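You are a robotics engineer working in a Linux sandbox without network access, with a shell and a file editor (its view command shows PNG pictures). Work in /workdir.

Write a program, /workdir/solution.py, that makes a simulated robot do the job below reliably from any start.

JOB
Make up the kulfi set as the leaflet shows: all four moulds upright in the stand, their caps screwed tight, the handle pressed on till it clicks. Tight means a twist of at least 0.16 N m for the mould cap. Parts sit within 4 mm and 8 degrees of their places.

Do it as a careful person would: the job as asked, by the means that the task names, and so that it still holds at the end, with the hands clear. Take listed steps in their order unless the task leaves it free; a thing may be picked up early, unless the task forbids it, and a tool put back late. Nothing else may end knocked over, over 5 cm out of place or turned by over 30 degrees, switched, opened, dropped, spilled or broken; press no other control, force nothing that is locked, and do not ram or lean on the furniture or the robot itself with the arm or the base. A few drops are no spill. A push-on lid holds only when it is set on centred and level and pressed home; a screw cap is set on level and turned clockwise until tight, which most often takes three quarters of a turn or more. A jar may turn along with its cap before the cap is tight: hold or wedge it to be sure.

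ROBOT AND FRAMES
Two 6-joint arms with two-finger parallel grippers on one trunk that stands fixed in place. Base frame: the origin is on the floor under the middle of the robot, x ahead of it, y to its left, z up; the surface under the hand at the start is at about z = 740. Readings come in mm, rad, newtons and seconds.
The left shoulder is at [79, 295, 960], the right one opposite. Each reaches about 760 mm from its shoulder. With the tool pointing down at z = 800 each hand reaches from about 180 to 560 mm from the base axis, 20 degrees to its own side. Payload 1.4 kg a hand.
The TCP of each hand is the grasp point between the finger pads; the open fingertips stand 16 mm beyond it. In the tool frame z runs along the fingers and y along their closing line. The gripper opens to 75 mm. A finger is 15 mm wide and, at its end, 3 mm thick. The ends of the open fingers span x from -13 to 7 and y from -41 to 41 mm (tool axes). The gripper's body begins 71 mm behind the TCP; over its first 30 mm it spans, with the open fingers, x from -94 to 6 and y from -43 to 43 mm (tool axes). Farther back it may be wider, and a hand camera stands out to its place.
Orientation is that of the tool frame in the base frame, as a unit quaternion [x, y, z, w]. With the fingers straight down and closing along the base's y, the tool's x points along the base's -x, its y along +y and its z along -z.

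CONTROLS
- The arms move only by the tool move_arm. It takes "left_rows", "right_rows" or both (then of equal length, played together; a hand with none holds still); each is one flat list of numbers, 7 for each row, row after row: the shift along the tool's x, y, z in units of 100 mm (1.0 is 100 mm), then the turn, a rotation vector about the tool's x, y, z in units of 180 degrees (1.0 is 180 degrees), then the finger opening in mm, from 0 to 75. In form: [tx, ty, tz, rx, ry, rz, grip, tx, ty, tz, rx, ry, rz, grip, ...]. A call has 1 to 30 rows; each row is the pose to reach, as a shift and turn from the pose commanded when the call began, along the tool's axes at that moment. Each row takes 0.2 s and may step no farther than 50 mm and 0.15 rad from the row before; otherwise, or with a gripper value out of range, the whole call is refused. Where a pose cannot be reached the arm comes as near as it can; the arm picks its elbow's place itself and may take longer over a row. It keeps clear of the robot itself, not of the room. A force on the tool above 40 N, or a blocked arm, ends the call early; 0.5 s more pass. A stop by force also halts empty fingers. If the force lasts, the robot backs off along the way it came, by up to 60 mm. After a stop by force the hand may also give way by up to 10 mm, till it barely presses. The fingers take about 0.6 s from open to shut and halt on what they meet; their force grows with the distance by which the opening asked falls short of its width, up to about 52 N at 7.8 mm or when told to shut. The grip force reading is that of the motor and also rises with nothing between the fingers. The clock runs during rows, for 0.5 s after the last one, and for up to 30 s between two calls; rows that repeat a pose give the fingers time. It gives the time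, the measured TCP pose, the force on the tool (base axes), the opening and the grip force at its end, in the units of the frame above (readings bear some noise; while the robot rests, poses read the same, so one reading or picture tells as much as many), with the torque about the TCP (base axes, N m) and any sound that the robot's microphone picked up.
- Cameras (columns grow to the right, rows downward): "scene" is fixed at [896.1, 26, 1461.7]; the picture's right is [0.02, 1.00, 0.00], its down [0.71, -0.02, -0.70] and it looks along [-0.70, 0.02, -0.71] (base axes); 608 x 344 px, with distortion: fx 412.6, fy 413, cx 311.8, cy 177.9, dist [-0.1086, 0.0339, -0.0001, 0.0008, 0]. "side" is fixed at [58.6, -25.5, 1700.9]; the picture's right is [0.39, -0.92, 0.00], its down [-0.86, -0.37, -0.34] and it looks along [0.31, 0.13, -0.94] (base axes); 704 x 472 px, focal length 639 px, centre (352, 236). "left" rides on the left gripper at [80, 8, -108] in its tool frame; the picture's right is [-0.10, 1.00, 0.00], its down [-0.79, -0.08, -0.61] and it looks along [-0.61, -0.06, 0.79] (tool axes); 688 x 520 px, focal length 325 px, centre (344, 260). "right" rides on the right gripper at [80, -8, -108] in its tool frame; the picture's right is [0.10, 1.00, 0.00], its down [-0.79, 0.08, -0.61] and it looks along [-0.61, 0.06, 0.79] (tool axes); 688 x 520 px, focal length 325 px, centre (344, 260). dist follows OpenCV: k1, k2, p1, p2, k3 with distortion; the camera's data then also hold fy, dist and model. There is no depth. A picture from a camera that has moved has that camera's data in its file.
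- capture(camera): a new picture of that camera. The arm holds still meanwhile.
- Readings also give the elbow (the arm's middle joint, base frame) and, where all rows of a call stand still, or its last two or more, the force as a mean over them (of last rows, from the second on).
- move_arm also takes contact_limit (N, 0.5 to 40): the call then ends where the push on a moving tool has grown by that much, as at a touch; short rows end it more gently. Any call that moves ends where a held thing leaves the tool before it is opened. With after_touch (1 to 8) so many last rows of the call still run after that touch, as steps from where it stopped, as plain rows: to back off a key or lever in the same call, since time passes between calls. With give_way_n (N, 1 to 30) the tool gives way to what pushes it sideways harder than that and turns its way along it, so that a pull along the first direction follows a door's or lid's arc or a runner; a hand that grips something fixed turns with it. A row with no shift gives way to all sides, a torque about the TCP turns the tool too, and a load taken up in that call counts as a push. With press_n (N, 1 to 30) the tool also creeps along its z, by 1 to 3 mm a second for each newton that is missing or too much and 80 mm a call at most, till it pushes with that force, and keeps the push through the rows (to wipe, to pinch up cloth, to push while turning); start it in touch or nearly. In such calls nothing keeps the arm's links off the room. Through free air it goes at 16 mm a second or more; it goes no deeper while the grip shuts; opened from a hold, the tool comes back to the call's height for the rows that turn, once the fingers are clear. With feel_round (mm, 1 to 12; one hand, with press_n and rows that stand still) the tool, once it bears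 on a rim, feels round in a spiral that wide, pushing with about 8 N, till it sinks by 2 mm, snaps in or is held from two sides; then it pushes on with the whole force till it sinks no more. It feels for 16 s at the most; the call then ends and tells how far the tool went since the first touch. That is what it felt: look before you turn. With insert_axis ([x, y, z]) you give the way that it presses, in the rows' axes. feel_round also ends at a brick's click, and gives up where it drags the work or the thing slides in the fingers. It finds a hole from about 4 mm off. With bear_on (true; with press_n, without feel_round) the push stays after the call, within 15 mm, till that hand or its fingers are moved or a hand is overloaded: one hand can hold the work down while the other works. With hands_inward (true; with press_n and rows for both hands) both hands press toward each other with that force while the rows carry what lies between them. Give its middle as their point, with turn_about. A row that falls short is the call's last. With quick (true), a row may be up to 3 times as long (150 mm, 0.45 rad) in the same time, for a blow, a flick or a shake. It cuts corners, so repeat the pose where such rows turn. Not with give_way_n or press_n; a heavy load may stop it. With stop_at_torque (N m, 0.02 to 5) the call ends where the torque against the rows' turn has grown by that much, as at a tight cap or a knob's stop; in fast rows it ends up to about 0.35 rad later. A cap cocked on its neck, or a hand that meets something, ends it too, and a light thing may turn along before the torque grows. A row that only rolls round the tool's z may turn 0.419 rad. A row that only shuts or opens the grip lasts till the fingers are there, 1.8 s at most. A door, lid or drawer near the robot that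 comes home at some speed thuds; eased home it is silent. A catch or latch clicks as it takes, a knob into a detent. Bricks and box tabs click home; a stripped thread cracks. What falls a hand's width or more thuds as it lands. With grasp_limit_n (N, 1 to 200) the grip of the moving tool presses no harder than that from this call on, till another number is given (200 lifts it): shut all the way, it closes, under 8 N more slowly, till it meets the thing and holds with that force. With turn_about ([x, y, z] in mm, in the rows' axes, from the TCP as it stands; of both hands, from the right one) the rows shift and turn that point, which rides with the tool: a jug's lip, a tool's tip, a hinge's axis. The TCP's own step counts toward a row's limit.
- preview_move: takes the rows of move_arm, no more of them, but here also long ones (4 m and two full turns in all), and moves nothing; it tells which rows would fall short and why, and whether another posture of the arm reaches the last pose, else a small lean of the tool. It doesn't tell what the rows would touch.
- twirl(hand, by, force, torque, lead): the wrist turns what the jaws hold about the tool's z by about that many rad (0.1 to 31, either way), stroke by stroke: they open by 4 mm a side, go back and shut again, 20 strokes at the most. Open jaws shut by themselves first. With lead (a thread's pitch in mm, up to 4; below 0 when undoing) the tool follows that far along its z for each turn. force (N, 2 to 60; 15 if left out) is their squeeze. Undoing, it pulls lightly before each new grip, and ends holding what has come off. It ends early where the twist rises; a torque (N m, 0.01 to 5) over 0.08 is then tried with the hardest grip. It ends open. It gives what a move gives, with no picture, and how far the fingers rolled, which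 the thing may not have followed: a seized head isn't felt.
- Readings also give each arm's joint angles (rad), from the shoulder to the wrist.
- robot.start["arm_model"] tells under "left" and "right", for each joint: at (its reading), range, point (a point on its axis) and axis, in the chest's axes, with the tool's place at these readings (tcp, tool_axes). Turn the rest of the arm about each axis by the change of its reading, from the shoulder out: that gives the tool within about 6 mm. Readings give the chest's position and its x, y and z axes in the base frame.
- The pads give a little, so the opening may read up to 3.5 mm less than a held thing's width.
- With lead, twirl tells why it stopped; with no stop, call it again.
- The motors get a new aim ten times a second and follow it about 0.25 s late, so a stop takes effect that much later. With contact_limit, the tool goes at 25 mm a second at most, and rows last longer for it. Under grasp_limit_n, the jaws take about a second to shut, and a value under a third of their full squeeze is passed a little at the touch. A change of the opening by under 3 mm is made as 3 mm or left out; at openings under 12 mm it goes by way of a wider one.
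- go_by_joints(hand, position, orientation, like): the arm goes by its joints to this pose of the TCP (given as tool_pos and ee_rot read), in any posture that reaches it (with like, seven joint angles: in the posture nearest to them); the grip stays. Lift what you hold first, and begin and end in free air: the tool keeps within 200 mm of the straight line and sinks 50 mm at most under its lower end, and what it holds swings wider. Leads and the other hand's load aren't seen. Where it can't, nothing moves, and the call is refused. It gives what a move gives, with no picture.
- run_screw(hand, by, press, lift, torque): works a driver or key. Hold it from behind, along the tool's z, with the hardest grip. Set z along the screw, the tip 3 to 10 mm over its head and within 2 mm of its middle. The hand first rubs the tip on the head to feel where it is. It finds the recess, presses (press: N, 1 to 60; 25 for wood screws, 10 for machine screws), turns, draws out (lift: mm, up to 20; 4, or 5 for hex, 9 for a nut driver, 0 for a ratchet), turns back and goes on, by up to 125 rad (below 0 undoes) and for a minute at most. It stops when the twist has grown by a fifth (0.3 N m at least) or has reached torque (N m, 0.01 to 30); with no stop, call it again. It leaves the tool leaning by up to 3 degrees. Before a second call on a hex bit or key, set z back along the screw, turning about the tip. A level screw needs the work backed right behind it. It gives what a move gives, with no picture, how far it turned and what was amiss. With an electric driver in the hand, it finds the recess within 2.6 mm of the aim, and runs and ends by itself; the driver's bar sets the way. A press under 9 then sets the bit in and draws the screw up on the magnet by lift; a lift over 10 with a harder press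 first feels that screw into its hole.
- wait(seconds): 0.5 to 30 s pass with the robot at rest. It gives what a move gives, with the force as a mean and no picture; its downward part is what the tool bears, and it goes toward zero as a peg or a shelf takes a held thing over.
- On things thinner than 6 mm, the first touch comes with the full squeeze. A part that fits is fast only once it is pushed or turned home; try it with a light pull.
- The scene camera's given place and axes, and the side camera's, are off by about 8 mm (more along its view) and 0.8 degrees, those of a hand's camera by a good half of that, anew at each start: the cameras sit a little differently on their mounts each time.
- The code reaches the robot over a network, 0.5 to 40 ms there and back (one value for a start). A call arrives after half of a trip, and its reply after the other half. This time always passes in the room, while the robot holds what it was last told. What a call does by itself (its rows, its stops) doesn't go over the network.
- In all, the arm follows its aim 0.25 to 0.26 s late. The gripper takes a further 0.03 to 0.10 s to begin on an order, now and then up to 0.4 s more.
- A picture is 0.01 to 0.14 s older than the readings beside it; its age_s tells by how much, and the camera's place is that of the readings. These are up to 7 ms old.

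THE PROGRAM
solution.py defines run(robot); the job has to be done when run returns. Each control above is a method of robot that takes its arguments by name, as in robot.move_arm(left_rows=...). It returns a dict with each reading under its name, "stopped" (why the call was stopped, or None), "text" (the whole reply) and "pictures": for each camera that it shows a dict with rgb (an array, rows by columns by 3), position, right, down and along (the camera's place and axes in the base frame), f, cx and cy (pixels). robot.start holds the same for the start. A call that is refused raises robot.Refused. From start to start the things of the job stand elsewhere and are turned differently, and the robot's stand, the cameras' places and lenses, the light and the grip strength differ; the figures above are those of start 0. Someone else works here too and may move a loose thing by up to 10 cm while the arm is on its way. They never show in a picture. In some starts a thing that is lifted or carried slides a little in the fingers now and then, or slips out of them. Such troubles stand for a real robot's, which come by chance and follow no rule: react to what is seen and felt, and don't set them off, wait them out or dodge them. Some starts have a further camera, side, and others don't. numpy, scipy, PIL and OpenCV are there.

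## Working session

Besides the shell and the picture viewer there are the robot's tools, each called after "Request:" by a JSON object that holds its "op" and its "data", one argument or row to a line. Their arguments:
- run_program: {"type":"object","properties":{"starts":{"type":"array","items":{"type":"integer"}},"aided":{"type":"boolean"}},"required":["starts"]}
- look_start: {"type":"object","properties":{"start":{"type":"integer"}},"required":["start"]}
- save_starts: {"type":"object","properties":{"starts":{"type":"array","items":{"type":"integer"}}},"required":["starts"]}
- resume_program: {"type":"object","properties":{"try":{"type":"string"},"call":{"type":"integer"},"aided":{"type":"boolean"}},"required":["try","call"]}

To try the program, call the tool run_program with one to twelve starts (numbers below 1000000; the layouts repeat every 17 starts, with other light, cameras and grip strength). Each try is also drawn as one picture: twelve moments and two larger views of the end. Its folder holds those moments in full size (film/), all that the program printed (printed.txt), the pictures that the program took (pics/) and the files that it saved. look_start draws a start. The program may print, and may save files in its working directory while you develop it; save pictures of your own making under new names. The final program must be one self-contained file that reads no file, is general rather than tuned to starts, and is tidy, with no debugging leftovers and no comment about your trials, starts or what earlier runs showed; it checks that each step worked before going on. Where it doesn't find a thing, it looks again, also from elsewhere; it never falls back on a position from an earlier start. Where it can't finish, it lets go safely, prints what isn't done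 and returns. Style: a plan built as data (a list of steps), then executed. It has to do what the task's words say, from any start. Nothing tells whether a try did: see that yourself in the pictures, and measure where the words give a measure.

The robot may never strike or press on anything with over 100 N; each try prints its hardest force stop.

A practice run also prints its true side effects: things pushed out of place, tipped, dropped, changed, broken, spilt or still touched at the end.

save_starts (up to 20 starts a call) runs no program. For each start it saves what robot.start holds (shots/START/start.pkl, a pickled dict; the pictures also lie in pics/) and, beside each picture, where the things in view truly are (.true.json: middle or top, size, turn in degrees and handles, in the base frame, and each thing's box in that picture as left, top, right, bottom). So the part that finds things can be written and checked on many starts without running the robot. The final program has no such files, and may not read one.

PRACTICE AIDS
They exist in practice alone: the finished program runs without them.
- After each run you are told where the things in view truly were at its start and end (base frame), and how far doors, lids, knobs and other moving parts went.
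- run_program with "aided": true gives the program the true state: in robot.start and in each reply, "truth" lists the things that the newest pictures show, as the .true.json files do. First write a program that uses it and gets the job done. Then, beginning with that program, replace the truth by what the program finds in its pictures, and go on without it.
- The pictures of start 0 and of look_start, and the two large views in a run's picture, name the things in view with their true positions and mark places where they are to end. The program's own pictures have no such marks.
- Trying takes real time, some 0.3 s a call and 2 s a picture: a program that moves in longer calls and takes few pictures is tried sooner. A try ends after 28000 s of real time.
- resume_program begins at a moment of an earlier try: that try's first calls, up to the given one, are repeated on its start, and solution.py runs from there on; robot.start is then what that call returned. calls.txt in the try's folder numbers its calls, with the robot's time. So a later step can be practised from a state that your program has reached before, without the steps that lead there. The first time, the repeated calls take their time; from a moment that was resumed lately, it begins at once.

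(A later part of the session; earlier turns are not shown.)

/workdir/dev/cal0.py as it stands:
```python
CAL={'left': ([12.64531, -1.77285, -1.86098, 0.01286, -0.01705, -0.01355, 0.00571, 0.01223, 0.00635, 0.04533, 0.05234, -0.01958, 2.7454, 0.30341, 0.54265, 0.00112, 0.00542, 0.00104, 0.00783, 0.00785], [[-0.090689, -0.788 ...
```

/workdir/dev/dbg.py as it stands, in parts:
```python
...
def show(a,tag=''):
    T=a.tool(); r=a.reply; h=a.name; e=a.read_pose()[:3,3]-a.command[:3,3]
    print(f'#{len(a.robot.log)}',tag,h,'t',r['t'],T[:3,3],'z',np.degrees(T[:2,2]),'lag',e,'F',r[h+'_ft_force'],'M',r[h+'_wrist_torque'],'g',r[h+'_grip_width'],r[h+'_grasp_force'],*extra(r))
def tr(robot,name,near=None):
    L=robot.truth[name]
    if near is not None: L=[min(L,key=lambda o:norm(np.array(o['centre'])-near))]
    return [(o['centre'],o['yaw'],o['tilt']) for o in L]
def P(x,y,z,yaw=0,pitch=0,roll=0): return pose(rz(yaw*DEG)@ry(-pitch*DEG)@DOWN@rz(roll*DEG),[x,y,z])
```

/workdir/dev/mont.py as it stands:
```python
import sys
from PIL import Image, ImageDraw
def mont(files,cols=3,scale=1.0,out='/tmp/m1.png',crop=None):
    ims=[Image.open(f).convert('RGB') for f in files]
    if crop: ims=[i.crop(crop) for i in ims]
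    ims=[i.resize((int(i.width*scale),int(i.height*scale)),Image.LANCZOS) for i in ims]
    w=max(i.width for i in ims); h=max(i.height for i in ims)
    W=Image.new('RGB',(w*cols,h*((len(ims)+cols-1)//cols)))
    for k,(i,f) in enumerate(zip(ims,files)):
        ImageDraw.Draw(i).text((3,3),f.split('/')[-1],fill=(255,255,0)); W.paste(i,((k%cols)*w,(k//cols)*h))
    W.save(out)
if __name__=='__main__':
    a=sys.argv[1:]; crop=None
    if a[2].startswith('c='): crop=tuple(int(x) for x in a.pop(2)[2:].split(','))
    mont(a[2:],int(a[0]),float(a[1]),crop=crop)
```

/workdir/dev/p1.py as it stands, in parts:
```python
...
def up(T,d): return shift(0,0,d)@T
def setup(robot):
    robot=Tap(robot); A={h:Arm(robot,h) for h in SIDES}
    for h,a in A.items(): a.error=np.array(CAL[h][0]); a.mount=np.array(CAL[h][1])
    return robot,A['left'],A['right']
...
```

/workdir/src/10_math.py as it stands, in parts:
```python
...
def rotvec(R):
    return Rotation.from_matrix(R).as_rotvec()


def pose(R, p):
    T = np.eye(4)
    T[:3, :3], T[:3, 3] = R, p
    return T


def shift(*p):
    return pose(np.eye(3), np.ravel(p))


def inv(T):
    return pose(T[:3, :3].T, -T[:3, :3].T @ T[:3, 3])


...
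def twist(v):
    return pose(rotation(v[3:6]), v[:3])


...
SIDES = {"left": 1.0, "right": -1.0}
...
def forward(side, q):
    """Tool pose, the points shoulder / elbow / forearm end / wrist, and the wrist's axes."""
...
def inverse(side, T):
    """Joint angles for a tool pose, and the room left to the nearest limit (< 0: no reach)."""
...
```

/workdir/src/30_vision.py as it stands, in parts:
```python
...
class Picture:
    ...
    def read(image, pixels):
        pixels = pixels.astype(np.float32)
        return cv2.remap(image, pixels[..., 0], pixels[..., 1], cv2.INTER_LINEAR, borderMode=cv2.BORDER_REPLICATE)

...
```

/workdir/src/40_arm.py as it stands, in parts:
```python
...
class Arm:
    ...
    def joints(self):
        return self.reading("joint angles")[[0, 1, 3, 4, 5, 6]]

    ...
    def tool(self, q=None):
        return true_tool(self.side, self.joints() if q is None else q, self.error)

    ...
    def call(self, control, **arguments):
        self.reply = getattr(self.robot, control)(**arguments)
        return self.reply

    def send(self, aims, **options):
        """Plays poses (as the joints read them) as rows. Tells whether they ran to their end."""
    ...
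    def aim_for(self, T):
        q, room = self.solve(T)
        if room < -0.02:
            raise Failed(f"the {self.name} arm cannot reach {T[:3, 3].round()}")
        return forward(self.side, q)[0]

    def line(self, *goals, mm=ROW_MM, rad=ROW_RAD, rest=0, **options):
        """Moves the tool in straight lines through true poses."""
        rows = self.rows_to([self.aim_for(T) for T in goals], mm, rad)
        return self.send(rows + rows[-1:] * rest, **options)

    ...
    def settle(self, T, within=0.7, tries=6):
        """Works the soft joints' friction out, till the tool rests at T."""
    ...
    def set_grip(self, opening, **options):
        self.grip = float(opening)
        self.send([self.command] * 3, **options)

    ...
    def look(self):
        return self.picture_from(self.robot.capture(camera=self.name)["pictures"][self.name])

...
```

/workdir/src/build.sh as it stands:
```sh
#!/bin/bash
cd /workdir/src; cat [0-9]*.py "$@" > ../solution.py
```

```bash
cd /workdir && ls runs/007_start0 runs/007_start0/pics runs/007_start0/film; python3 dev/mont.py 3 0.9 $(ls runs/007_start0/pics/*.png | tail -9); cat shots/0/pics/*scene.true.json | head -80
```

```text
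runs/007_start0:
calls.txt
film
film.png
log.pkl
pics
printed.txt
solution.py

runs/007_start0/film:
00_0s.png
01_6s.png
02_11s.png
03_19s.png
04_25s.png
05_32s.png
06_32s.png
07_38s.png
08_45s.png
09_50s.png
10_55s.png
11_55s.png

runs/007_start0/pics:
000_left.json
000_left.png
000_right.json
000_right.png
000_scene.json
000_scene.png
000_side.json
000_side.png
016_left.json
016_left.png
022_left.json
022_left.png
026_left.json
026_left.png
028_left.json
028_left.png
031_left.json
031_left.png
034_right.json
034_right.png
042_right.json
042_right.png
050_right.json
050_right.png
060_right.json
060_right.png
061_side.json
061_side.png
062_scene.json
062_scene.png
{"time_s": 0.0, "things": [{"name": "kulfi mould", "centre": [298.0, 245.0, 768.0], "size": [42.0, 41.0, 97.0], "yaw": -90.0, "tilt": 83, "foot_top_z": [742.0, 794.0], "box": [389, 181, 412, 219]}, {"name": "kulfi mould", "centre": [298.0, 320.0, 768.0], "size": [42.0, 41.0, 97.0], "yaw": -90.0, "tilt": 83, "foot_top_z": [742.0, 794.0], "box": [422, 180, 447, 218]}, {"name": "kulfi mould", "centre": [433.0, 245.0, 768.0], "size": [42.0, 41.0, 97.0], "yaw": -90.0, "tilt": 83, "foot_top_z": [742.0, 794.0], "box": [400, 227, 427, 273]}, {"name": "kulfi mould", "centre": [433.0, 320.0, 768.0], "size": [42.0, 41.0, 97.0], "yaw": -90.0, "tilt": 83, "foot_top_z": [742.0, 794.0], "box": [435, 226, 464, 272]}, {"name": "mould cap", "centre": [282.0, 121.0, 760.0], "size": [49.0, 49.0, 17.0], "yaw": 65.0, "tilt": 0, "foot_top_z": [752.0, 769.0], "box": [332, 186, 353, 206]}, {"name": "mould cap", "centre": [363.0, -234.0, 760.0], "size": [49.0, 49.0, 17.0], "yaw": -110.0, "tilt": 0, "foot_top_z": [752.0, 769.0], "box": [167, 217, 191, 240]}, {"name": "mould cap", "centre": [456.0, -157.0, 760.0], "size": [49.0, 49.0, 17.0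], "yaw": 74.0, "tilt": 0, "foot_top_z": [752.0, 769.0], "box": [196, 253, 223, 279]}, {"name": "mould cap", "centre": [289.0, -102.0, 760.0], "size": [49.0, 49.0, 17.0], "yaw": 138.0, "tilt": 0, "foot_top_z": [752.0, 769.0], "box": [233, 190, 254, 211]}, {"name": "stand handle", "centre": [266.0, -197.0, 763.0], "size": [26.0, 26.0, 97.0], "yaw": -87.0, "tilt": 87, "foot_top_z": [748.0, 779.0], "box": [181, 186, 225, 199]}, {"name": "green kit board", "centre": [365.0, 55.0, 750.0], "size": [640.0, 300.0, 21.0], "yaw": -90.0, "tilt": 0, "foot_top_z": [740.0, 761.0], "box": [150, 176, 482, 298]}, {"name": "kulfi stand", "centre": [415.0, 55.0, 779.0], "size": [160.0, 160.0, 54.0], "yaw": -90.0, "tilt": 0, "foot_top_z": [752.0, 806.0], "box": [276, 212, 355, 282]}, {"name": "kulfi set leaflet", "centre": [640.0, 60.0, 873.0], "size": [420.0, 193.0, 265.0], "yaw": -94.0, "tilt": 0, "foot_top_z": [740.0, 1005.0], "box": [152, 300, 511, 362]}]}
```

View /tmp/m1.png

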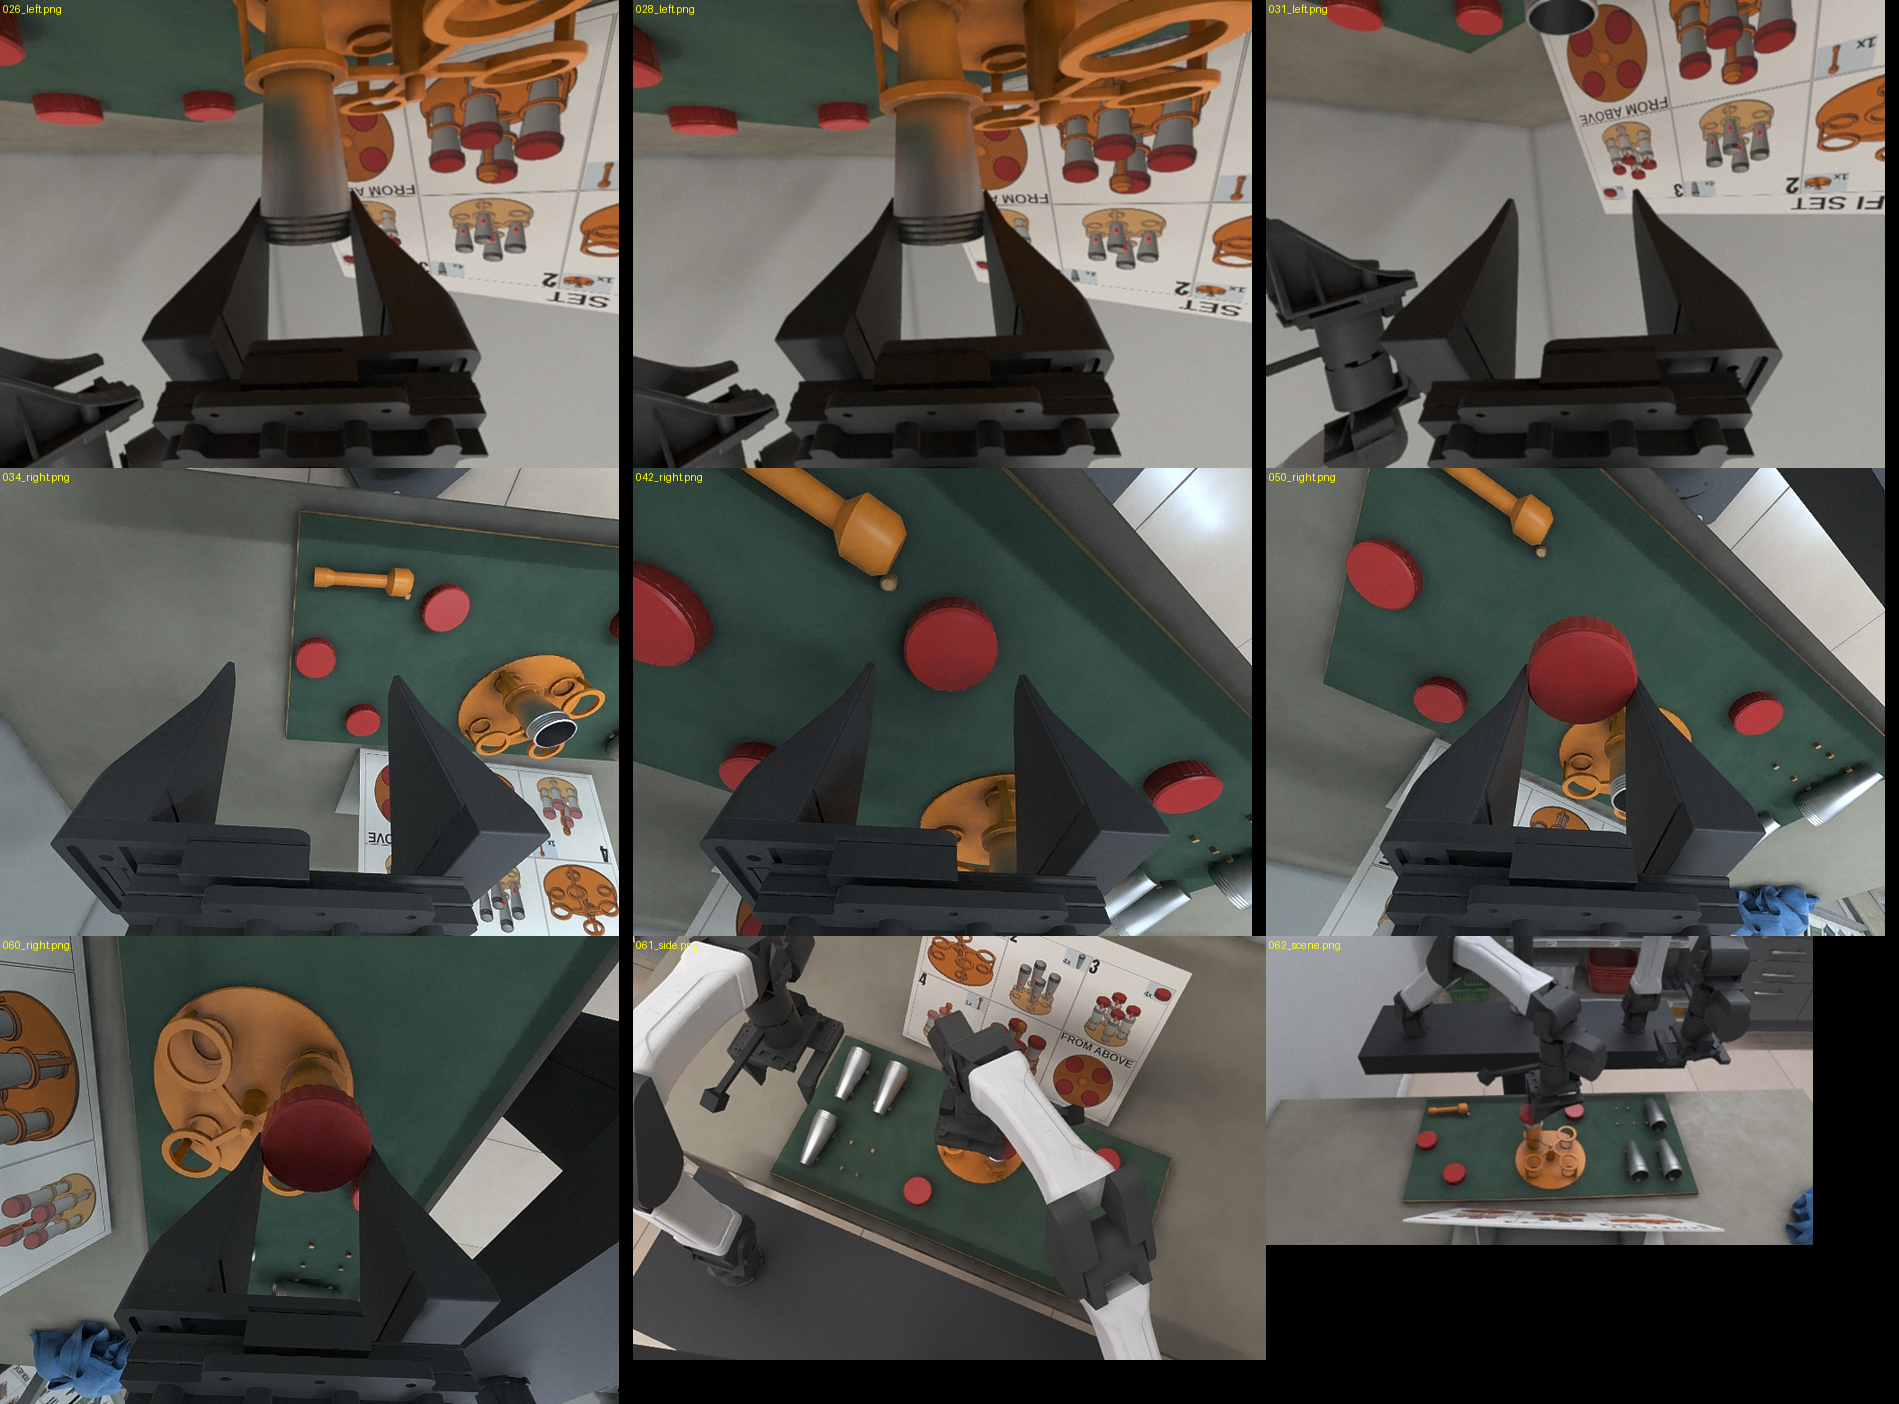

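```bash
cd /workdir && cat > dev/p2.py <<'E'
def run(robot):
    robot,L,R=setup(robot); R.grip=0
    def st(tag):
        show(R,tag); R.look(); print('   cap',tr(robot,'mould cap',R.tool()[:3,3]),'mould',tr(robot,'kulfi mould',R.tool()[:3,3]),'stand',tr(robot,'kulfi stand'))
    T=P(376.4-2,16+4,876,yaw=100); R.line(T,rest=1); R.settle(T,tries=3); st('aligned')
    R.send([R.command]*8,press_n=4); st('pressed')
    R.send([R.command]*5,press_n=4); st('pressed')
    print(R.joints())
    R.call('twirl',hand='right',by=7.0,force=25,torque=0.25,lead=3.0); st('twirl')
    pickle.dump(robot.log,open('log.pkl','wb'))
E
src/build.sh ../dev/dbg.py ../dev/cal0.py ../dev/p1.py ../dev/p2.py
```

```text
(no output)
```

Request:
{"op": "resume_program", "data": {
  "try": "007_start0",
  "call": 51,
  "aided": true
}}

```text
start 0: the program ran to its end; ended at 94 s after 11 calls; force stops 0; side effects: kulfi cap3 is still touched; picture: runs/008_start0/film.png
truly, at the start (base frame, mm): kulfi mould middle [298.0, 245.0, 768.0], turned -90.0 degrees; kulfi mould middle [298.0, 320.0, 768.0], turned -90.0 degrees; kulfi mould middle [433.0, 245.0, 768.0], turned -90.0 degrees; kulfi mould middle [433.0, 320.0, 768.0], turned -90.0 degrees; mould cap middle [282.0, 121.0, 760.0], turned 65.0 degrees; mould cap middle [363.0, -234.0, 760.0], turned -110.0 degrees; mould cap middle [456.0, -157.0, 760.0], turned 74.0 degrees; mould cap middle [289.0, -102.0, 760.0], turned 138.0 degrees; stand handle middle [266.0, -197.0, 763.0], turned -87.0 degrees; green kit board middle [365.0, 55.0, 750.0], turned -90.0 degrees; kulfi stand middle [415.0, 55.0, 779.0], turned -90.0 degrees; kulfi set leaflet middle [640.0, 60.0, 873.0], turned -94.0 degrees
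truly, at the end (base frame, mm): kulfi mould middle [372.0, 15.0, 805.0], turned 99.0 degrees; kulfi mould middle [298.0, 320.0, 768.0], turned -90.0 degrees; kulfi mould middle [433.0, 245.0, 768.0], turned -90.0 degrees; kulfi mould middle [433.0, 320.0, 768.0], turned -90.0 degrees; mould cap middle [282.0, 121.0, 760.0], turned 65.0 degrees; mould cap middle [363.0, -234.0, 760.0], turned -110.0 degrees; mould cap middle [456.0, -157.0, 760.0], turned 74.0 degrees; mould cap middle [371.0, 15.0, 854.0], turned 57.0 degrees; stand handle middle [267.0, -197.0, 764.0], turned -19.0 degrees; kulfi stand middle [412.0, 52.0, 779.0], turned -93.0 degrees; green kit board middle [365.0, 55.0, 750.0], turned -90.0 degrees; kulfi set leaflet middle [640.0, 60.0, 873.0], turned -94.0 degrees
#4 aligned right t 58.6 [374.3  19.6 875.5] z [-0.1 -0.1] lag [2.  0.9 4.7] F [-2.2, -3.0, -1.2] M [0.02, -0.02, -0.01] g 46.6 25.8
   cap [([377.0, 15.0, 867.0], -152.0, 0)] mould [([377.0, 17.0, 804.0], -123.0, 0)] stand [([415.0, 55.0, 779.0], -90.0, 0)]
#6 pressed right t 60.8 [375.3  21.6 869. ] z [0.1 0.2] lag [0. 0. 0.] F [2.6, 3.4, 4.5] M [-0.06, 0.13, 0.03] g 46.6 26.0
   cap [([377.0, 17.0, 861.0], -152.0, 0)] mould [([377.0, 18.0, 804.0], -123.0, 1)] stand [([415.0, 55.0, 779.0], -90.0, 0)]
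#8 pressed right t 62.4 [374.2  21.8 868.7] z [0.1 0.2] lag [0. 0. 0.] F [3.9, 5.0, 5.5] M [-0.03, 0.18, 0.02] g 46.6 25.8
   cap [([376.0, 18.0, 861.0], -152.0, 0)] mould [([377.0, 18.0, 805.0], -123.0, 2)] stand [([415.0, 55.0, 779.0], -90.0, 0)]
[ 0.9  0.9  1.   1.2  1.6 -0.9]
#10 twirl right t 94.0 [372.4  10.2 855.9] z [-1.9  0.8] lag [ -4.2 -21.8 -11.4] F [0.5, 1.0, 0.2] M [0.01, -0.08, 0.02] g 47.0 23.6 fingers rolled: 2.67 strokes: 5 stopped: the arm has no room for the strokes
   cap [([371.0, 15.0, 854.0], 57.0, 1)] mould [([372.0, 15.0, 805.0], 99.0, 1)] stand [([412.0, 52.0, 779.0], -93.0, 0)]
```

```bash
cd /workdir && ls runs/008_start0/pics runs/008_start0/film; python3 dev/mont.py 2 1.0 $(ls runs/008_start0/pics/*right.png | tail -4); python3 - <<'E'
import pickle
L=pickle.load(open('/workdir/runs/008_start0/log.pkl','rb'))
for n,k,r in L:
    if n in('twirl',) or 'press_n' in k: print(n,{a:b for a,b in k.items() if 'rows' not in a}); print(r['text'])
print([o for o in L[-1][2]['truth'] if 'cap' in o['name'] or 'mould' in o['name']])
E
```

```text
runs/008_start0/film:
00_0s.png
01_6s.png
02_11s.png
03_19s.png
04_25s.png
05_32s.png
06_45s.png
07_50s.png
08_56s.png
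09_61s.png
10_94s.png
11_94s.png

runs/008_start0/pics:
066_right.json
066_right.png
068_right.json
068_right.png
071_right.json
071_right.png
074_right.json
074_right.png
move_arm {'press_n': 4}
t: 60.8
left_tool_pos: [302.4, 328.3, 960.5]
left_ee_rot: [-0.017, 0.999, -0.027, 0.029]
left_ft_force: [-1.8, -1.3, -1.2]
left_mean force: [-1.55, -0.55, -0.82]
left_wrist_torque: [0.05, 0.02, 0.04]
left_grip_width: 74.7
left_grasp_force: 0.0
left_joint angles: [-0.138, 0.014, 0.0, 1.881, 1.194, 1.51, -0.103]
left_elbow: [84.1, 303.0, 1223.9]
right_tool_pos: [373.1, 42.3, 873.8]
right_ee_rot: [0.783, -0.621, -0.002, -0.041]
right_ft_force: [2.6, 3.4, 4.5]
right_mean force: [1.81, 1.86, 3.97]
right_wrist_torque: [-0.06, 0.13, 0.03]
right_grip_width: 46.6
right_grasp_force: 26.0
right_joint angles: [0.902, 0.853, 0.0, 1.03, 1.176, 1.567, -0.899]
right_elbow: [196.0, -128.0, 1134.0]
right joints allow a turn about the tool's z of: [2.967, -1.047]
chest position: [-0.0, 0.4, 960.0]
chest axes: [[1.0, 0.0, 0.0001], [0.0, 1.0, 0.0], [-0.0001, 0.0, 1.0]]
move_arm {'press_n': 4}
t: 62.4
left_tool_pos: [302.4, 328.3, 960.5]
left_ee_rot: [-0.017, 0.999, -0.027, 0.029]
left_ft_force: [-2.7, -1.1, -1.2]
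left_mean force: [-1.58, -0.9, -0.74]
left_wrist_torque: [0.05, 0.02, 0.01]
left_grip_width: 74.7
left_grasp_force: 0.0
left_joint angles: [-0.138, 0.014, 0.0, 1.881, 1.194, 1.51, -0.103]
left_elbow: [84.1, 303.0, 1223.9]
right_tool_pos: [372.6, 42.7, 873.6]
right_ee_rot: [0.783, -0.621, -0.002, -0.041]
right_ft_force: [3.9, 5.0, 5.5]
right_mean force: [3.57, 4.71, 6.37]
right_wrist_torque: [-0.03, 0.18, 0.02]
right_grip_width: 46.6
right_grasp_force: 25.8
right_joint angles: [0.904, 0.852, 0.0, 1.033, 1.175, 1.567, -0.897]
right_elbow: [195.0, -128.0, 1134.1]
right joints allow a turn about the tool's z of: [2.967, -1.047]
chest position: [-0.0, 0.4, 960.0]
chest axes: [[1.0, 0.0, 0.0001], [0.0, 1.0, 0.0], [-0.0001, 0.0, 1.0]]
twirl {'hand': 'right', 'by': 7.0, 'force': 25, 'torque': 0.25, 'lead': 3.0}
t: 94.0
left_tool_pos: [302.4, 328.3, 960.5]
left_ee_rot: [-0.017, 0.999, -0.027, 0.029]
left_ft_force: [-1.3, -0.9, -1.6]
left_wrist_torque: [0.03, 0.01, 0.04]
left_grip_width: 74.7
left_grasp_force: 0.0
left_joint angles: [-0.138, 0.014, 0.0, 1.881, 1.194, 1.51, -0.103]
left_elbow: [84.1, 303.0, 1223.9]
right_tool_pos: [368.2, 21.6, 862.5]
right_ee_rot: [0.621, 0.783, 0.031, -0.004]
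right_ft_force: [0.5, 1.0, 0.2]
right_wrist_torque: [0.01, -0.08, 0.02]
right_grip_width: 47.0
right_grasp_force: 23.6
right_joint angles: [0.712, 0.599, 0.0, 1.527, 0.956, 1.552, 2.054]
right_elbow: [188.1, -189.9, 1177.9]
chest position: [0.1, 0.4, 960.0]
chest axes: [[1.0, 0.0, 0.0], [0.0, 1.0, 0.0], [0.0, 0.0, 1.0]]
fingers rolled: 2.67
strokes: 5
stopped: the arm has no room for the strokes
[{'name': 'kulfi mould', 'centre': [372.0, 15.0, 805.0], 'size': [42.0, 41.0, 97.0], 'yaw': 99.0, 'tilt': 1, 'foot_top_z': [756.0, 854.0]}, {'name': 'kulfi mould', 'centre': [298.0, 320.0, 768.0], 'size': [42.0, 41.0, 97.0], 'yaw': -90.0, 'tilt': 83, 'foot_top_z': [742.0, 794.0]}, {'name': 'kulfi mould', 'centre': [433.0, 245.0, 768.0], 'size': [42.0, 41.0, 97.0], 'yaw': -90.0, 'tilt': 83, 'foot_top_z': [742.0, 794.0]}, {'name': 'kulfi mould', 'centre': [433.0, 320.0, 768.0], 'size': [42.0, 41.0, 97.0], 'yaw': -90.0, 'tilt': 83, 'foot_top_z': [742.0, 794.0]}, {'name': 'mould cap', 'centre': [282.0, 121.0, 760.0], 'size': [49.0, 49.0, 17.0], 'yaw': 65.0, 'tilt': 0, 'foot_top_z': [752.0, 769.0]}, {'name': 'mould cap', 'centre': [363.0, -234.0, 760.0], 'size': [49.0, 49.0, 17.0], 'yaw': -110.0, 'tilt': 0, 'foot_top_z': [752.0, 769.0]}, {'name': 'mould cap', 'centre': [456.0, -157.0, 760.0], 'size': [49.0, 49.0, 17.0], 'yaw': 74.0, 'tilt': 0, 'foot_top_z': [752.0, 769.0]}, {'name': 'mould cap', 'centre': [371.0, 15.0, 854.0], 'size': [49.0, 49.0, 17.0], 'yaw': 57.0, 'tilt': 1, 'foot_top_z': [844.0, 863.0]}]
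```

View /tmp/m1.png

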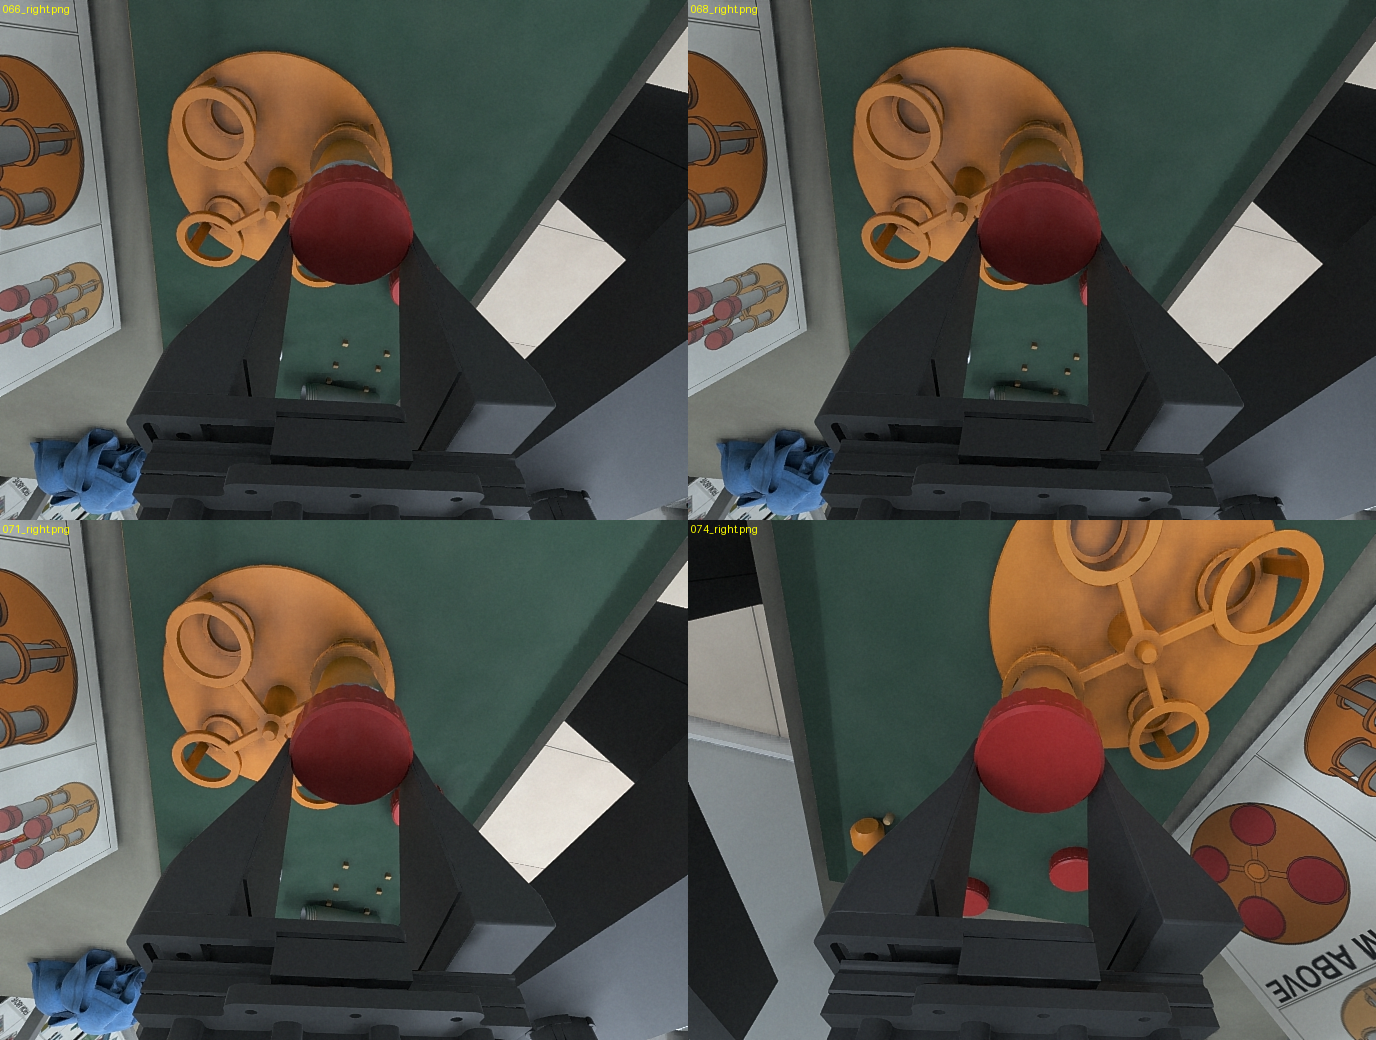

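View /workdir/runs/008_start0/film.png

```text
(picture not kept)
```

```bash
cd /workdir && cat > dev/p2.py <<'E'
def run(robot):
    robot,L,R=setup(robot); R.grip=0
    def st(tag):
        show(R,tag); R.look(); c=tr(robot,'mould cap',R.tool()[:3,3]); m=tr(robot,'kulfi mould',R.tool()[:3,3]); print('   cap',c,'mould',m,'rel',(c[0][1]-m[0][1])%360,'stand',tr(robot,'kulfi stand'))
    off=np.array([3.3,-1.9,0])
    def at(yaw,z): return P(377,17,z,yaw=yaw)@shift(-off)
    T=at(100,876); R.line(T,rest=1); R.settle(T,tries=3); st('aligned')
    R.line(at(100,866),mm=3,rest=1); st('down')
    R.line(at(100,858),mm=3,rest=1); st('down')
    y=100
    def turn(y0,y1,**k):
        z=R.tool()[2,3]; base=R.command@inv(R.aim_for(at(y0,z))); dz=R.command[2,3]-R.aim_for(at(y0,z))[2,3]
        n=int(abs(y1-y0)/6)
        R.send([up(R.aim_for(at(y0+(y1-y0)*(i+1)/n,z)),dz) for i in range(n)],**k)
    turn(100,70); st('turn0')
    turn(70,40,press_n=10); st('turn10')
    turn(40,10,press_n=20); st('turn20')
    turn(10,-20,press_n=30); st('turn30')
    turn(-20,-60,press_n=30); st('turn30')
    pickle.dump(robot.log,open('log.pkl','wb'))
E
src/build.sh ../dev/dbg.py ../dev/cal0.py ../dev/p1.py ../dev/p2.py
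```

```text
(no output)
```

Request:
{"op": "resume_program", "data": {
  "try": "007_start0",
  "call": 51,
  "aided": true
}}

```text
start 0: the program ran to its end; ended at 68 s after 17 calls; force stops 0; side effects: kulfi cap3 is still touched; picture: runs/009_start0/film.png
truly, at the start (base frame, mm): kulfi mould middle [298.0, 245.0, 768.0], turned -90.0 degrees; kulfi mould middle [298.0, 320.0, 768.0], turned -90.0 degrees; kulfi mould middle [433.0, 245.0, 768.0], turned -90.0 degrees; kulfi mould middle [433.0, 320.0, 768.0], turned -90.0 degrees; mould cap middle [282.0, 121.0, 760.0], turned 65.0 degrees; mould cap middle [363.0, -234.0, 760.0], turned -110.0 degrees; mould cap middle [456.0, -157.0, 760.0], turned 74.0 degrees; mould cap middle [289.0, -102.0, 760.0], turned 138.0 degrees; stand handle middle [266.0, -197.0, 763.0], turned -87.0 degrees; green kit board middle [365.0, 55.0, 750.0], turned -90.0 degrees; kulfi stand middle [415.0, 55.0, 779.0], turned -90.0 degrees; kulfi set leaflet middle [640.0, 60.0, 873.0], turned -94.0 degrees
truly, at the end (base frame, mm): kulfi mould middle [377.0, 19.0, 804.0], turned 166.0 degrees; kulfi mould middle [298.0, 320.0, 768.0], turned -90.0 degrees; kulfi mould middle [433.0, 245.0, 768.0], turned -90.0 degrees; kulfi mould middle [433.0, 320.0, 768.0], turned -90.0 degrees; mould cap middle [282.0, 121.0, 760.0], turned 65.0 degrees; mould cap middle [363.0, -234.0, 760.0], turned -110.0 degrees; mould cap middle [456.0, -157.0, 760.0], turned 74.0 degrees; mould cap middle [378.0, 20.0, 852.0], turned 47.0 degrees; stand handle middle [267.0, -197.0, 764.0], turned -19.0 degrees; kulfi stand middle [415.0, 56.0, 779.0], turned -90.0 degrees; green kit board middle [365.0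, 55.0, 750.0], turned -90.0 degrees; kulfi set leaflet middle [640.0, 60.0, 873.0], turned -94.0 degrees
#2 aligned right t 56.8 [374.3  19.9 876.6] z [-0.   0.1] lag [1.6 0.4 5.2] F [1.4, 1.1, -0.3] M [-0.03, 0.04, 0.01] g 46.6 25.6
   cap [([378.0, 15.0, 869.0], -152.0, 0)] mould [([377.0, 17.0, 804.0], -123.0, 0)] rel 331.0 stand [([415.0, 55.0, 779.0], -90.0, 0)]
#4 down right t 58.0 [376.1  20.4 870.3] z [0.2 0.3] lag [1.5 0.4 4.4] F [0.0, -0.6, -0.7] M [0.0, 0.01, 0.04] g 46.6 25.8
   cap [([378.0, 16.0, 862.0], -152.0, 0)] mould [([377.0, 17.0, 804.0], -123.0, 0)] rel 331.0 stand [([415.0, 55.0, 779.0], -90.0, 0)]
#6 down right t 59.4 [376.   20.5 869.4] z [0.2 0.4] lag [ 1.4  0.4 11.6] F [1.6, 2.7, 4.9] M [-0.06, 0.14, 0.03] g 46.6 26.0
   cap [([378.0, 16.0, 861.0], -152.0, 0)] mould [([377.0, 17.0, 804.0], -123.0, 0)] rel 331.0 stand [([415.0, 55.0, 779.0], -90.0, 0)]
#8 turn0 right t 61.0 [376.   22.8 868.7] z [0.3 0.6] lag [-0.4  2.2 10.9] F [-7.6, -9.0, 0.2] M [0.1, -0.03, 0.06] g 46.6 25.6
   cap [([375.0, 20.0, 861.0], 179.0, 1)] mould [([376.0, 19.0, 805.0], -149.0, 4)] rel 328.0 stand [([415.0, 55.0, 779.0], -90.0, 0)]
#10 turn10 right t 62.5 [379.   22.8 866.9] z [0.8 1.1] lag [0. 0. 0.] F [5.4, 5.7, 10.4] M [-0.05, 0.15, 0.09] g 46.6 25.9
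   cap [([376.0, 20.0, 860.0], 150.0, 1)] mould [([377.0, 19.0, 805.0], -176.0, 3)] rel 326.0 stand [([415.0, 55.0, 779.0], -90.0, 0)]
#12 turn20 right t 64.2 [381.2  19.8 857.6] z [-0.   0.4] lag [0. 0. 0.] F [5.7, 3.9, 14.0] M [-0.33, 0.15, 0.12] g 46.6 25.5
   cap [([378.0, 19.0, 853.0], 117.0, 1)] mould [([377.0, 19.0, 804.0], 171.0, 1)] rel 306.0 stand [([415.0, 56.0, 779.0], -90.0, 0)]
#14 turn30 right t 65.8 [380.9  18.3 855.1] z [-0.5  0.8] lag [0. 0. 0.] F [-3.2, -2.3, 21.8] M [-0.55, 0.22, 0.17] g 46.6 25.3
   cap [([379.0, 18.0, 852.0], 88.0, 2)] mould [([378.0, 18.0, 804.0], 168.0, 2)] rel 280.0 stand [([415.0, 56.0, 779.0], -90.0, 0)]
#16 turn30 right t 67.6 [379.   18.7 853.1] z [-1.5  2.1] lag [0. 0. 0.] F [-1.4, -7.0, 29.6] M [-0.43, 0.39, 0.18] g 46.4 25.4
   cap [([378.0, 20.0, 852.0], 47.0, 1)] mould [([377.0, 19.0, 804.0], 166.0, 1)] rel 241.0 stand [([415.0, 56.0, 779.0], -90.0, 0)]
```

```bash
cd /workdir && tail -5 runs/009_start0/calls.txt; cat > dev/p2.py <<'E'
def run(robot):
    robot,L,R=setup(robot); R.grip=0
    def st(tag):
        show(R,tag); R.look(); c=tr(robot,'mould cap',R.tool()[:3,3]); m=tr(robot,'kulfi mould',R.tool()[:3,3]); print('   cap',c,'mould',m,'rel',(c[0][1]-m[0][1])%360,'stand',tr(robot,'kulfi stand'))
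    off=np.array([3.3,-1.9,0])
    def at(yaw,z): return P(377,17.5,z,yaw=yaw)@shift(-off)
    def turn(y0,y1,step=6,**k):
        z=R.tool()[2,3]
        n=int(abs(y1-y0)/step)
        R.send([R.aim_for(at(y0+(y1-y0)*(i+1)/n,z)) for i in range(n)],**k)
    for s in range(3):
        R.line(at(-60,R.tool()[2,3]),rest=1); st('relaxed')
        R.set_grip(60); R.line(at(-60,880)); turn(-60,100,20); R.line(at(100,857),mm=8,rest=1); R.settle(at(100,857),1.5,2); st('back')
        R.set_grip(0,grasp_limit_n=200); st('shut')
        R.send([R.command]*6,press_n=30); st('press')
        for y in (100,60,20,-20):
            turn(y,y-40,press_n=30); st('turn30')
    pickle.dump(robot.log,open('log.pkl','wb'))
E
src/build.sh ../dev/dbg.py ../dev/cal0.py ../dev/p1.py ../dev/p2.py
```

```text
64 64.2 s capture
65 65.8 s move_arm
66 65.8 s capture
67 67.6 s move_arm
68 67.6 s capture
```

Request:
{"op": "resume_program", "data": {
  "try": "009_start0",
  "call": 67,
  "aided": true
}}

```text
start 0: the program crashed; ended at 71 s after 5 calls; force stops 0; side effects: none; picture: runs/010_start0/film.png
truly, at the start (base frame, mm): kulfi mould middle [298.0, 245.0, 768.0], turned -90.0 degrees; kulfi mould middle [298.0, 320.0, 768.0], turned -90.0 degrees; kulfi mould middle [433.0, 245.0, 768.0], turned -90.0 degrees; kulfi mould middle [433.0, 320.0, 768.0], turned -90.0 degrees; mould cap middle [282.0, 121.0, 760.0], turned 65.0 degrees; mould cap middle [363.0, -234.0, 760.0], turned -110.0 degrees; mould cap middle [456.0, -157.0, 760.0], turned 74.0 degrees; mould cap middle [289.0, -102.0, 760.0], turned 138.0 degrees; stand handle middle [266.0, -197.0, 763.0], turned -87.0 degrees; green kit board middle [365.0, 55.0, 750.0], turned -90.0 degrees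; kulfi stand middle [415.0, 55.0, 779.0], turned -90.0 degrees; kulfi set leaflet middle [640.0, 60.0, 873.0], turned -94.0 degrees
truly, at the end (base frame, mm): kulfi mould middle [377.0, 19.0, 805.0], turned 166.0 degrees; kulfi mould middle [298.0, 320.0, 768.0], turned -90.0 degrees; kulfi mould middle [433.0, 245.0, 768.0], turned -90.0 degrees; kulfi mould middle [433.0, 320.0, 768.0], turned -90.0 degrees; mould cap middle [282.0, 121.0, 760.0], turned 65.0 degrees; mould cap middle [363.0, -234.0, 760.0], turned -110.0 degrees; mould cap middle [456.0, -157.0, 760.0], turned 74.0 degrees; mould cap middle [376.0, 19.0, 853.0], turned 46.0 degrees; stand handle middle [267.0, -197.0, 764.0], turned -19.0 degrees; kulfi stand middle [415.0, 56.0, 779.0], turned -91.0 degrees; green kit board middle [365.0, 55.0, 750.0], turned -90.0 degrees; kulfi set leaflet middle [640.0, 60.0, 873.0], turned -94.0 degrees
#1 relaxed right t 68.5 [378.   19.6 853.5] z [-1.3  1.6] lag [-2.3  3.9  0.3] F [-3.8, -9.1, 27.0] M [-0.34, 0.56, 0.17] g 46.4 25.4
   cap [([377.0, 20.0, 852.0], 46.0, 1)] mould [([377.0, 20.0, 804.0], 166.0, 1)] rel 240.0 stand [([415.0, 56.0, 779.0], -90.0, 0)]
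Traceback (most recent call last):
  File "solution.py", line 641, in run
    R.set_grip(60); R.line(at(-60,880)); turn(-60,100,20); R.line(at(100,857),mm=8,rest=1); R.settle(at(100,857),1.5,2); st('back')
                                         ~~~~^^^^^^^^^^^^
  File "solution.py", line 638, in turn
    R.send([R.aim_for(at(y0+(y1-y0)*(i+1)/n,z)) for i in range(n)],**k)
    ~~~~~~^^^^^^^^^^^^^^^^^^^^^^^^^^^^^^^^^^^^^^^^^^^^^^^^^^^^^^^^^^^^^
  File "solution.py", line 483, in send
    self.call("move_arm", **{f"{self.name}_rows": rows}, **options)
    ~~~~~~~~~^^^^^^^^^^^^^^^^^^^^^^^^^^^^^^^^^^^^^^^^^^^^^^^^^^^^^^
  File "solution.py", line 474, in call
    self.reply = getattr(self.robot, control)(**arguments)
                 ~~~~~~~~~~~~~~~~~~~~~~~~~~~~^^^^^^^^^^^^^
  File "solution.py", line 586, in f
    r=getattr(s._r,name)(**k); s.log.append((name,k,r)); s.note(r); return r
Refused: row 1 steps farther than a row can; nothing moved
```

```bash
cd /workdir && cat > dev/stiff.py <<'E'
import pickle,sys
src=''.join(open(f'/workdir/src/{f}').read() for f in ('10_math.py','20_shapes.py','30_vision.py','40_arm.py')); exec(src)
np.set_printoptions(suppress=True, precision=3, linewidth=200)
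def jac(side,q):
    T=forward(side,q)[0]; J=[]
    for d in np.eye(6)*1e-5:
        U=forward(side,q+d)[0]; J.append(np.r_[(U[:3,3]-T[:3,3])/1000,rotvec(U[:3,:3]@T[:3,:3].T)]/1e-5)
    return np.array(J).T
st=pickle.load(open('/workdir/shots/0/start.pkl','rb'))
log=pickle.load(open('/workdir/runs/007_start0/log.pkl','rb'))[:51]+pickle.load(open('/workdir/runs/009_start0/log.pkl','rb'))[:8]
J6=[0,1,3,4,5,6]
for h,side in SIDES.items():
    cmd=pose(Rotation.from_quat(st[h+'_ee_rot']).as_matrix(),st[h+'_tool_pos']); D=[];Tq=[]
    for n,k,r in log:
        if n!='move_arm' or h+'_rows' not in k: continue
        row=np.array(k[h+'_rows'][-7:]); cmd=cmd@twist(np.r_[row[:3]*100,row[3:6]*np.pi])
        q=np.array(r[h+'_joint angles'])[J6]; Tm=pose(Rotation.from_quat(r[h+'_ee_rot']).as_matrix(),r[h+'_tool_pos'])
        dq=inverse(side,Tm)[0]-inverse(side,cmd)[0]
        F=r.get(h+'_mean force',r[h+'_ft_force'])
        tau=jac(side,q).T@np.r_[F,r[h+'_wrist_torque']]
        D.append(dq);Tq.append(tau); print(h,dq*1000,tau)
    D=np.array(D);Tq=np.array(Tq)
    for j in range(6):
        A=np.c_[D[:,j],np.ones(len(D))]; s=np.linalg.lstsq(A,Tq[:,j],rcond=None)[0]; print(j,s,(A@s-Tq[:,j]).std(),Tq[:,j].std())
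E
python3 dev/stiff.py
```

```text
left [ 1.861 -5.72   2.839  0.608  3.878  1.729] [ 0.538  0.93   2.695  1.678 -0.024  0.013]
left [ 3.063 -6.617 -1.742  3.619  1.534  4.747] [-0.02  -0.424 -0.037  0.319 -0.013  0.021]
left [ 2.774 -9.026  2.231 -0.716  6.788  4.796] [ 0.124  0.144  0.279  0.151 -0.07   0.017]
left [-2.093 -2.976 -4.253  2.911  3.627 -2.083] [ 0.004 -0.55  -0.652 -0.157 -0.03   0.014]
left [-0.641 -7.011  0.185  0.757  4.52  -1.53 ] [-0.11  -0.418 -0.462 -0.117  0.062 -0.042]
left [-1.342 -9.04   2.147 -1.362  6.372 -2.19 ] [ 0.216 -0.185 -0.211 -0.053 -0.122  0.021]
left [-2.99  -5.696  2.79  -0.199  3.237 -2.953] [ 0.332  0.353  1.046  0.665 -0.126 -0.027]
left [-2.667 -5.004  3.293  0.718  1.208 -4.816] [ 0.045  0.181  0.719  0.54   0.045 -0.041]
left [-3.244 -3.223  3.316  1.383 -1.078 -5.625] [ 0.065  0.114  0.742  0.589 -0.013 -0.028]
left [-5.671  1.214 -0.966  1.953 -1.193 -3.796] [ 0.107 -0.609 -0.457  0.069 -0.09   0.095]
left [ 0.078 -1.204 -0.311  1.891  1.902 -1.528] [ 0.053 -0.221 -0.166 -0.037 -0.008 -0.064]
left [ 0.38  11.183  1.477 -6.927  2.252  5.661] [ 0.072 -0.005 -1.103 -1.038 -0.11   0.07 ]
left [-4.475  4.055 -1.231  9.156 -4.635  1.621] [-0.305 -0.016 -0.227 -0.09   0.083  0.026]
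left [-2.643 -3.839 -3.833 11.189 -3.295  2.634] [-0.39  -1.158 -0.387 -0.213  0.148 -0.064]
left [-4.741 -2.268 -0.861  8.822 -5.601  5.371] [ 0.083 -1.073 -0.867 -0.433 -0.1    0.05 ]
left [-5.033 -1.644 -3.744 15.876 -5.814  6.253] [ 0.03  -0.106 -0.1   -0.047 -0.037  0.013]
left [-0.267 -3.17  -0.233  6.361  0.103  0.308] [ 0.034 -0.992 -0.456 -0.309  0.008  0.022]
left [ 1.494 -1.436  0.77   4.438  3.92   0.744] [-0.374 -0.324 -0.119 -0.099  0.157 -0.023]
left [ 1.043 -8.573  0.347  2.815  0.902  1.237] [-0.217 -0.972 -1.103 -0.578  0.086 -0.022]
left [ 0.198 -8.547  0.843  1.989  1.199  2.469] [-0.103 -0.321 -0.151 -0.119  0.078 -0.03 ]
left [-4.741  0.72  12.866 -8.381 -5.863 -0.613] [-0.027  0.926  1.385  0.603 -0.005 -0.04 ]
left [ 2.057 -2.806  4.111  0.992  2.892 -2.285] [ 0.461  0.58   2.375  1.552 -0.235  0.165]
0 [13.104  0.044] 0.22561726495766526 0.22830587405426367
1 [12.708 -0.148] 0.5699450407164008 0.5729824485107443
2 [166.451  -0.027] 0.7934983438804303 0.9836051246472964
3 [-21.563   0.187] 0.60128095602021 0.6119517353542718
4 [-4.585 -0.011] 0.09212187236826601 0.09369461272051745
5 [1.788 0.006] 0.052926693643965184 0.053281312225917046
right [ 0.46   7.376 -4.425  1.77  -0.269  2.99 ] [ 0.085 -0.08  -0.838 -0.639 -0.072  0.064]
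right [-1.078 -6.334  4.704  1.622 -0.972  5.136] [-0.261  0.406  1.184  0.758  0.178 -0.041]
right [-2.077 -7.547 -5.654  4.199 -1.341  1.653] [ 0.055 -0.741 -0.476  0.1   -0.059  0.077]
right [-0.915 -6.974 -0.017 -0.749 -1.52   5.916] [-0.254 -0.283 -0.419 -0.193  0.071 -0.002]
right [-1.905 -6.217  3.893 -3.367 -2.513  4.124] [ 0.228  0.225  0.601  0.384 -0.142  0.066]
right [-1.777 -6.051  4.712 -4.373 -1.547  5.298] [ 0.016  0.318  0.821  0.495  0.017 -0.015]
right [-1.848 -4.332  4.434 -3.271 -1.575  1.915] [-0.276  0.318  0.668  0.386  0.141 -0.037]
right [  0.354 -10.186   3.762  -1.744   0.422  -2.324] [-0.128 -0.092 -0.033  0.065  0.111 -0.076]
right [ 1.116 -7.697  7.438 -3.181 -0.464 -4.228] [-0.05   0.088  0.459  0.318 -0.014 -0.002]
right [-0.723 -5.289  4.865 -0.503 -0.228 -1.626] [ 0.155  0.349  0.728  0.41  -0.056  0.007]
right [-1.231 -2.461  0.115  2.932 -1.029  0.6  ] [-0.077  0.047  0.247  0.152  0.089 -0.02 ]
right [-0.796 -2.352 -0.618  3.557 -0.993  1.034] [-0.004  0.028  0.427  0.35   0.051 -0.014]
right [ 0.624  3.305  9.803 -4.195 -0.863  0.524] [-0.013  0.557  0.026 -0.478  0.05  -0.083]
right [-3.196 -5.393  1.041 -0.83  -2.156  7.385] [-0.289  0.824  1.399  1.082 -0.007  0.232]
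right [ -3.193  -0.591 -13.869   7.231  -2.218   5.834] [-0.006 -0.705 -1.375 -1.107  0.076 -0.113]
right [ -1.526   0.58  -10.893   9.107  -1.429   4.221] [-0.065 -0.71  -0.706 -0.332  0.072 -0.021]
right [  0.017   4.106 -11.932  13.889   1.838   3.395] [-0.304  0.106  0.427  0.403  0.049  0.093]
right [ 0.703  3.267 -2.14   2.265  1.158  5.442] [-0.004  0.102 -0.283 -0.386 -0.032 -0.045]
right [ 0.592  5.952 -1.441  2.733  2.01   3.355] [ 0.41   0.022 -0.335 -0.413 -0.141 -0.043]
right [0.532 6.417 0.103 1.306 2.933 2.564] [ 0.087  0.473  0.483  0.216 -0.107  0.083]
right [ 0.039  2.191  9.758 -5.503 -0.19   1.502] [ 0.056  0.625  0.471  0.109 -0.039  0.049]
right [-3.075 -1.57  -5.489  4.382  0.322 -0.593] [-0.519  0.673  1.095  0.816  0.177  0.084]
right [-4.613 -5.32   0.697  0.396 -3.758 -2.003] [-0.123  0.044 -0.319 -0.373  0.041 -0.078]
right [-2.64   0.19  -1.696  4.821  0.38  -0.173] [-0.149  0.356  0.3    0.115  0.029 -0.031]
right [ -1.754  -6.191 -19.622  27.08   -1.612  -0.766] [ 0.332 -2.303 -1.881 -0.589  0.008 -0.131]
right [  3.415 -11.555  -5.544  14.533  -0.888  -5.416] [-0.187  0.846  2.764  2.773 -0.01   0.152]
0 [24.359 -0.026] 0.19837295628263715 0.20260684046965632
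1 [10.752  0.083] 0.6280885019210354 0.6305538460363058
2 [59.832  0.274] 0.8072024342156789 0.9110326634719503
3 [4.259 0.158] 0.7163936074063058 0.7170102420916108
4 [-13.8    0.01] 0.08236630412269685 0.08481256331299444
5 [2.274 0.002] 0.08137149349990357 0.08170192003163511
```

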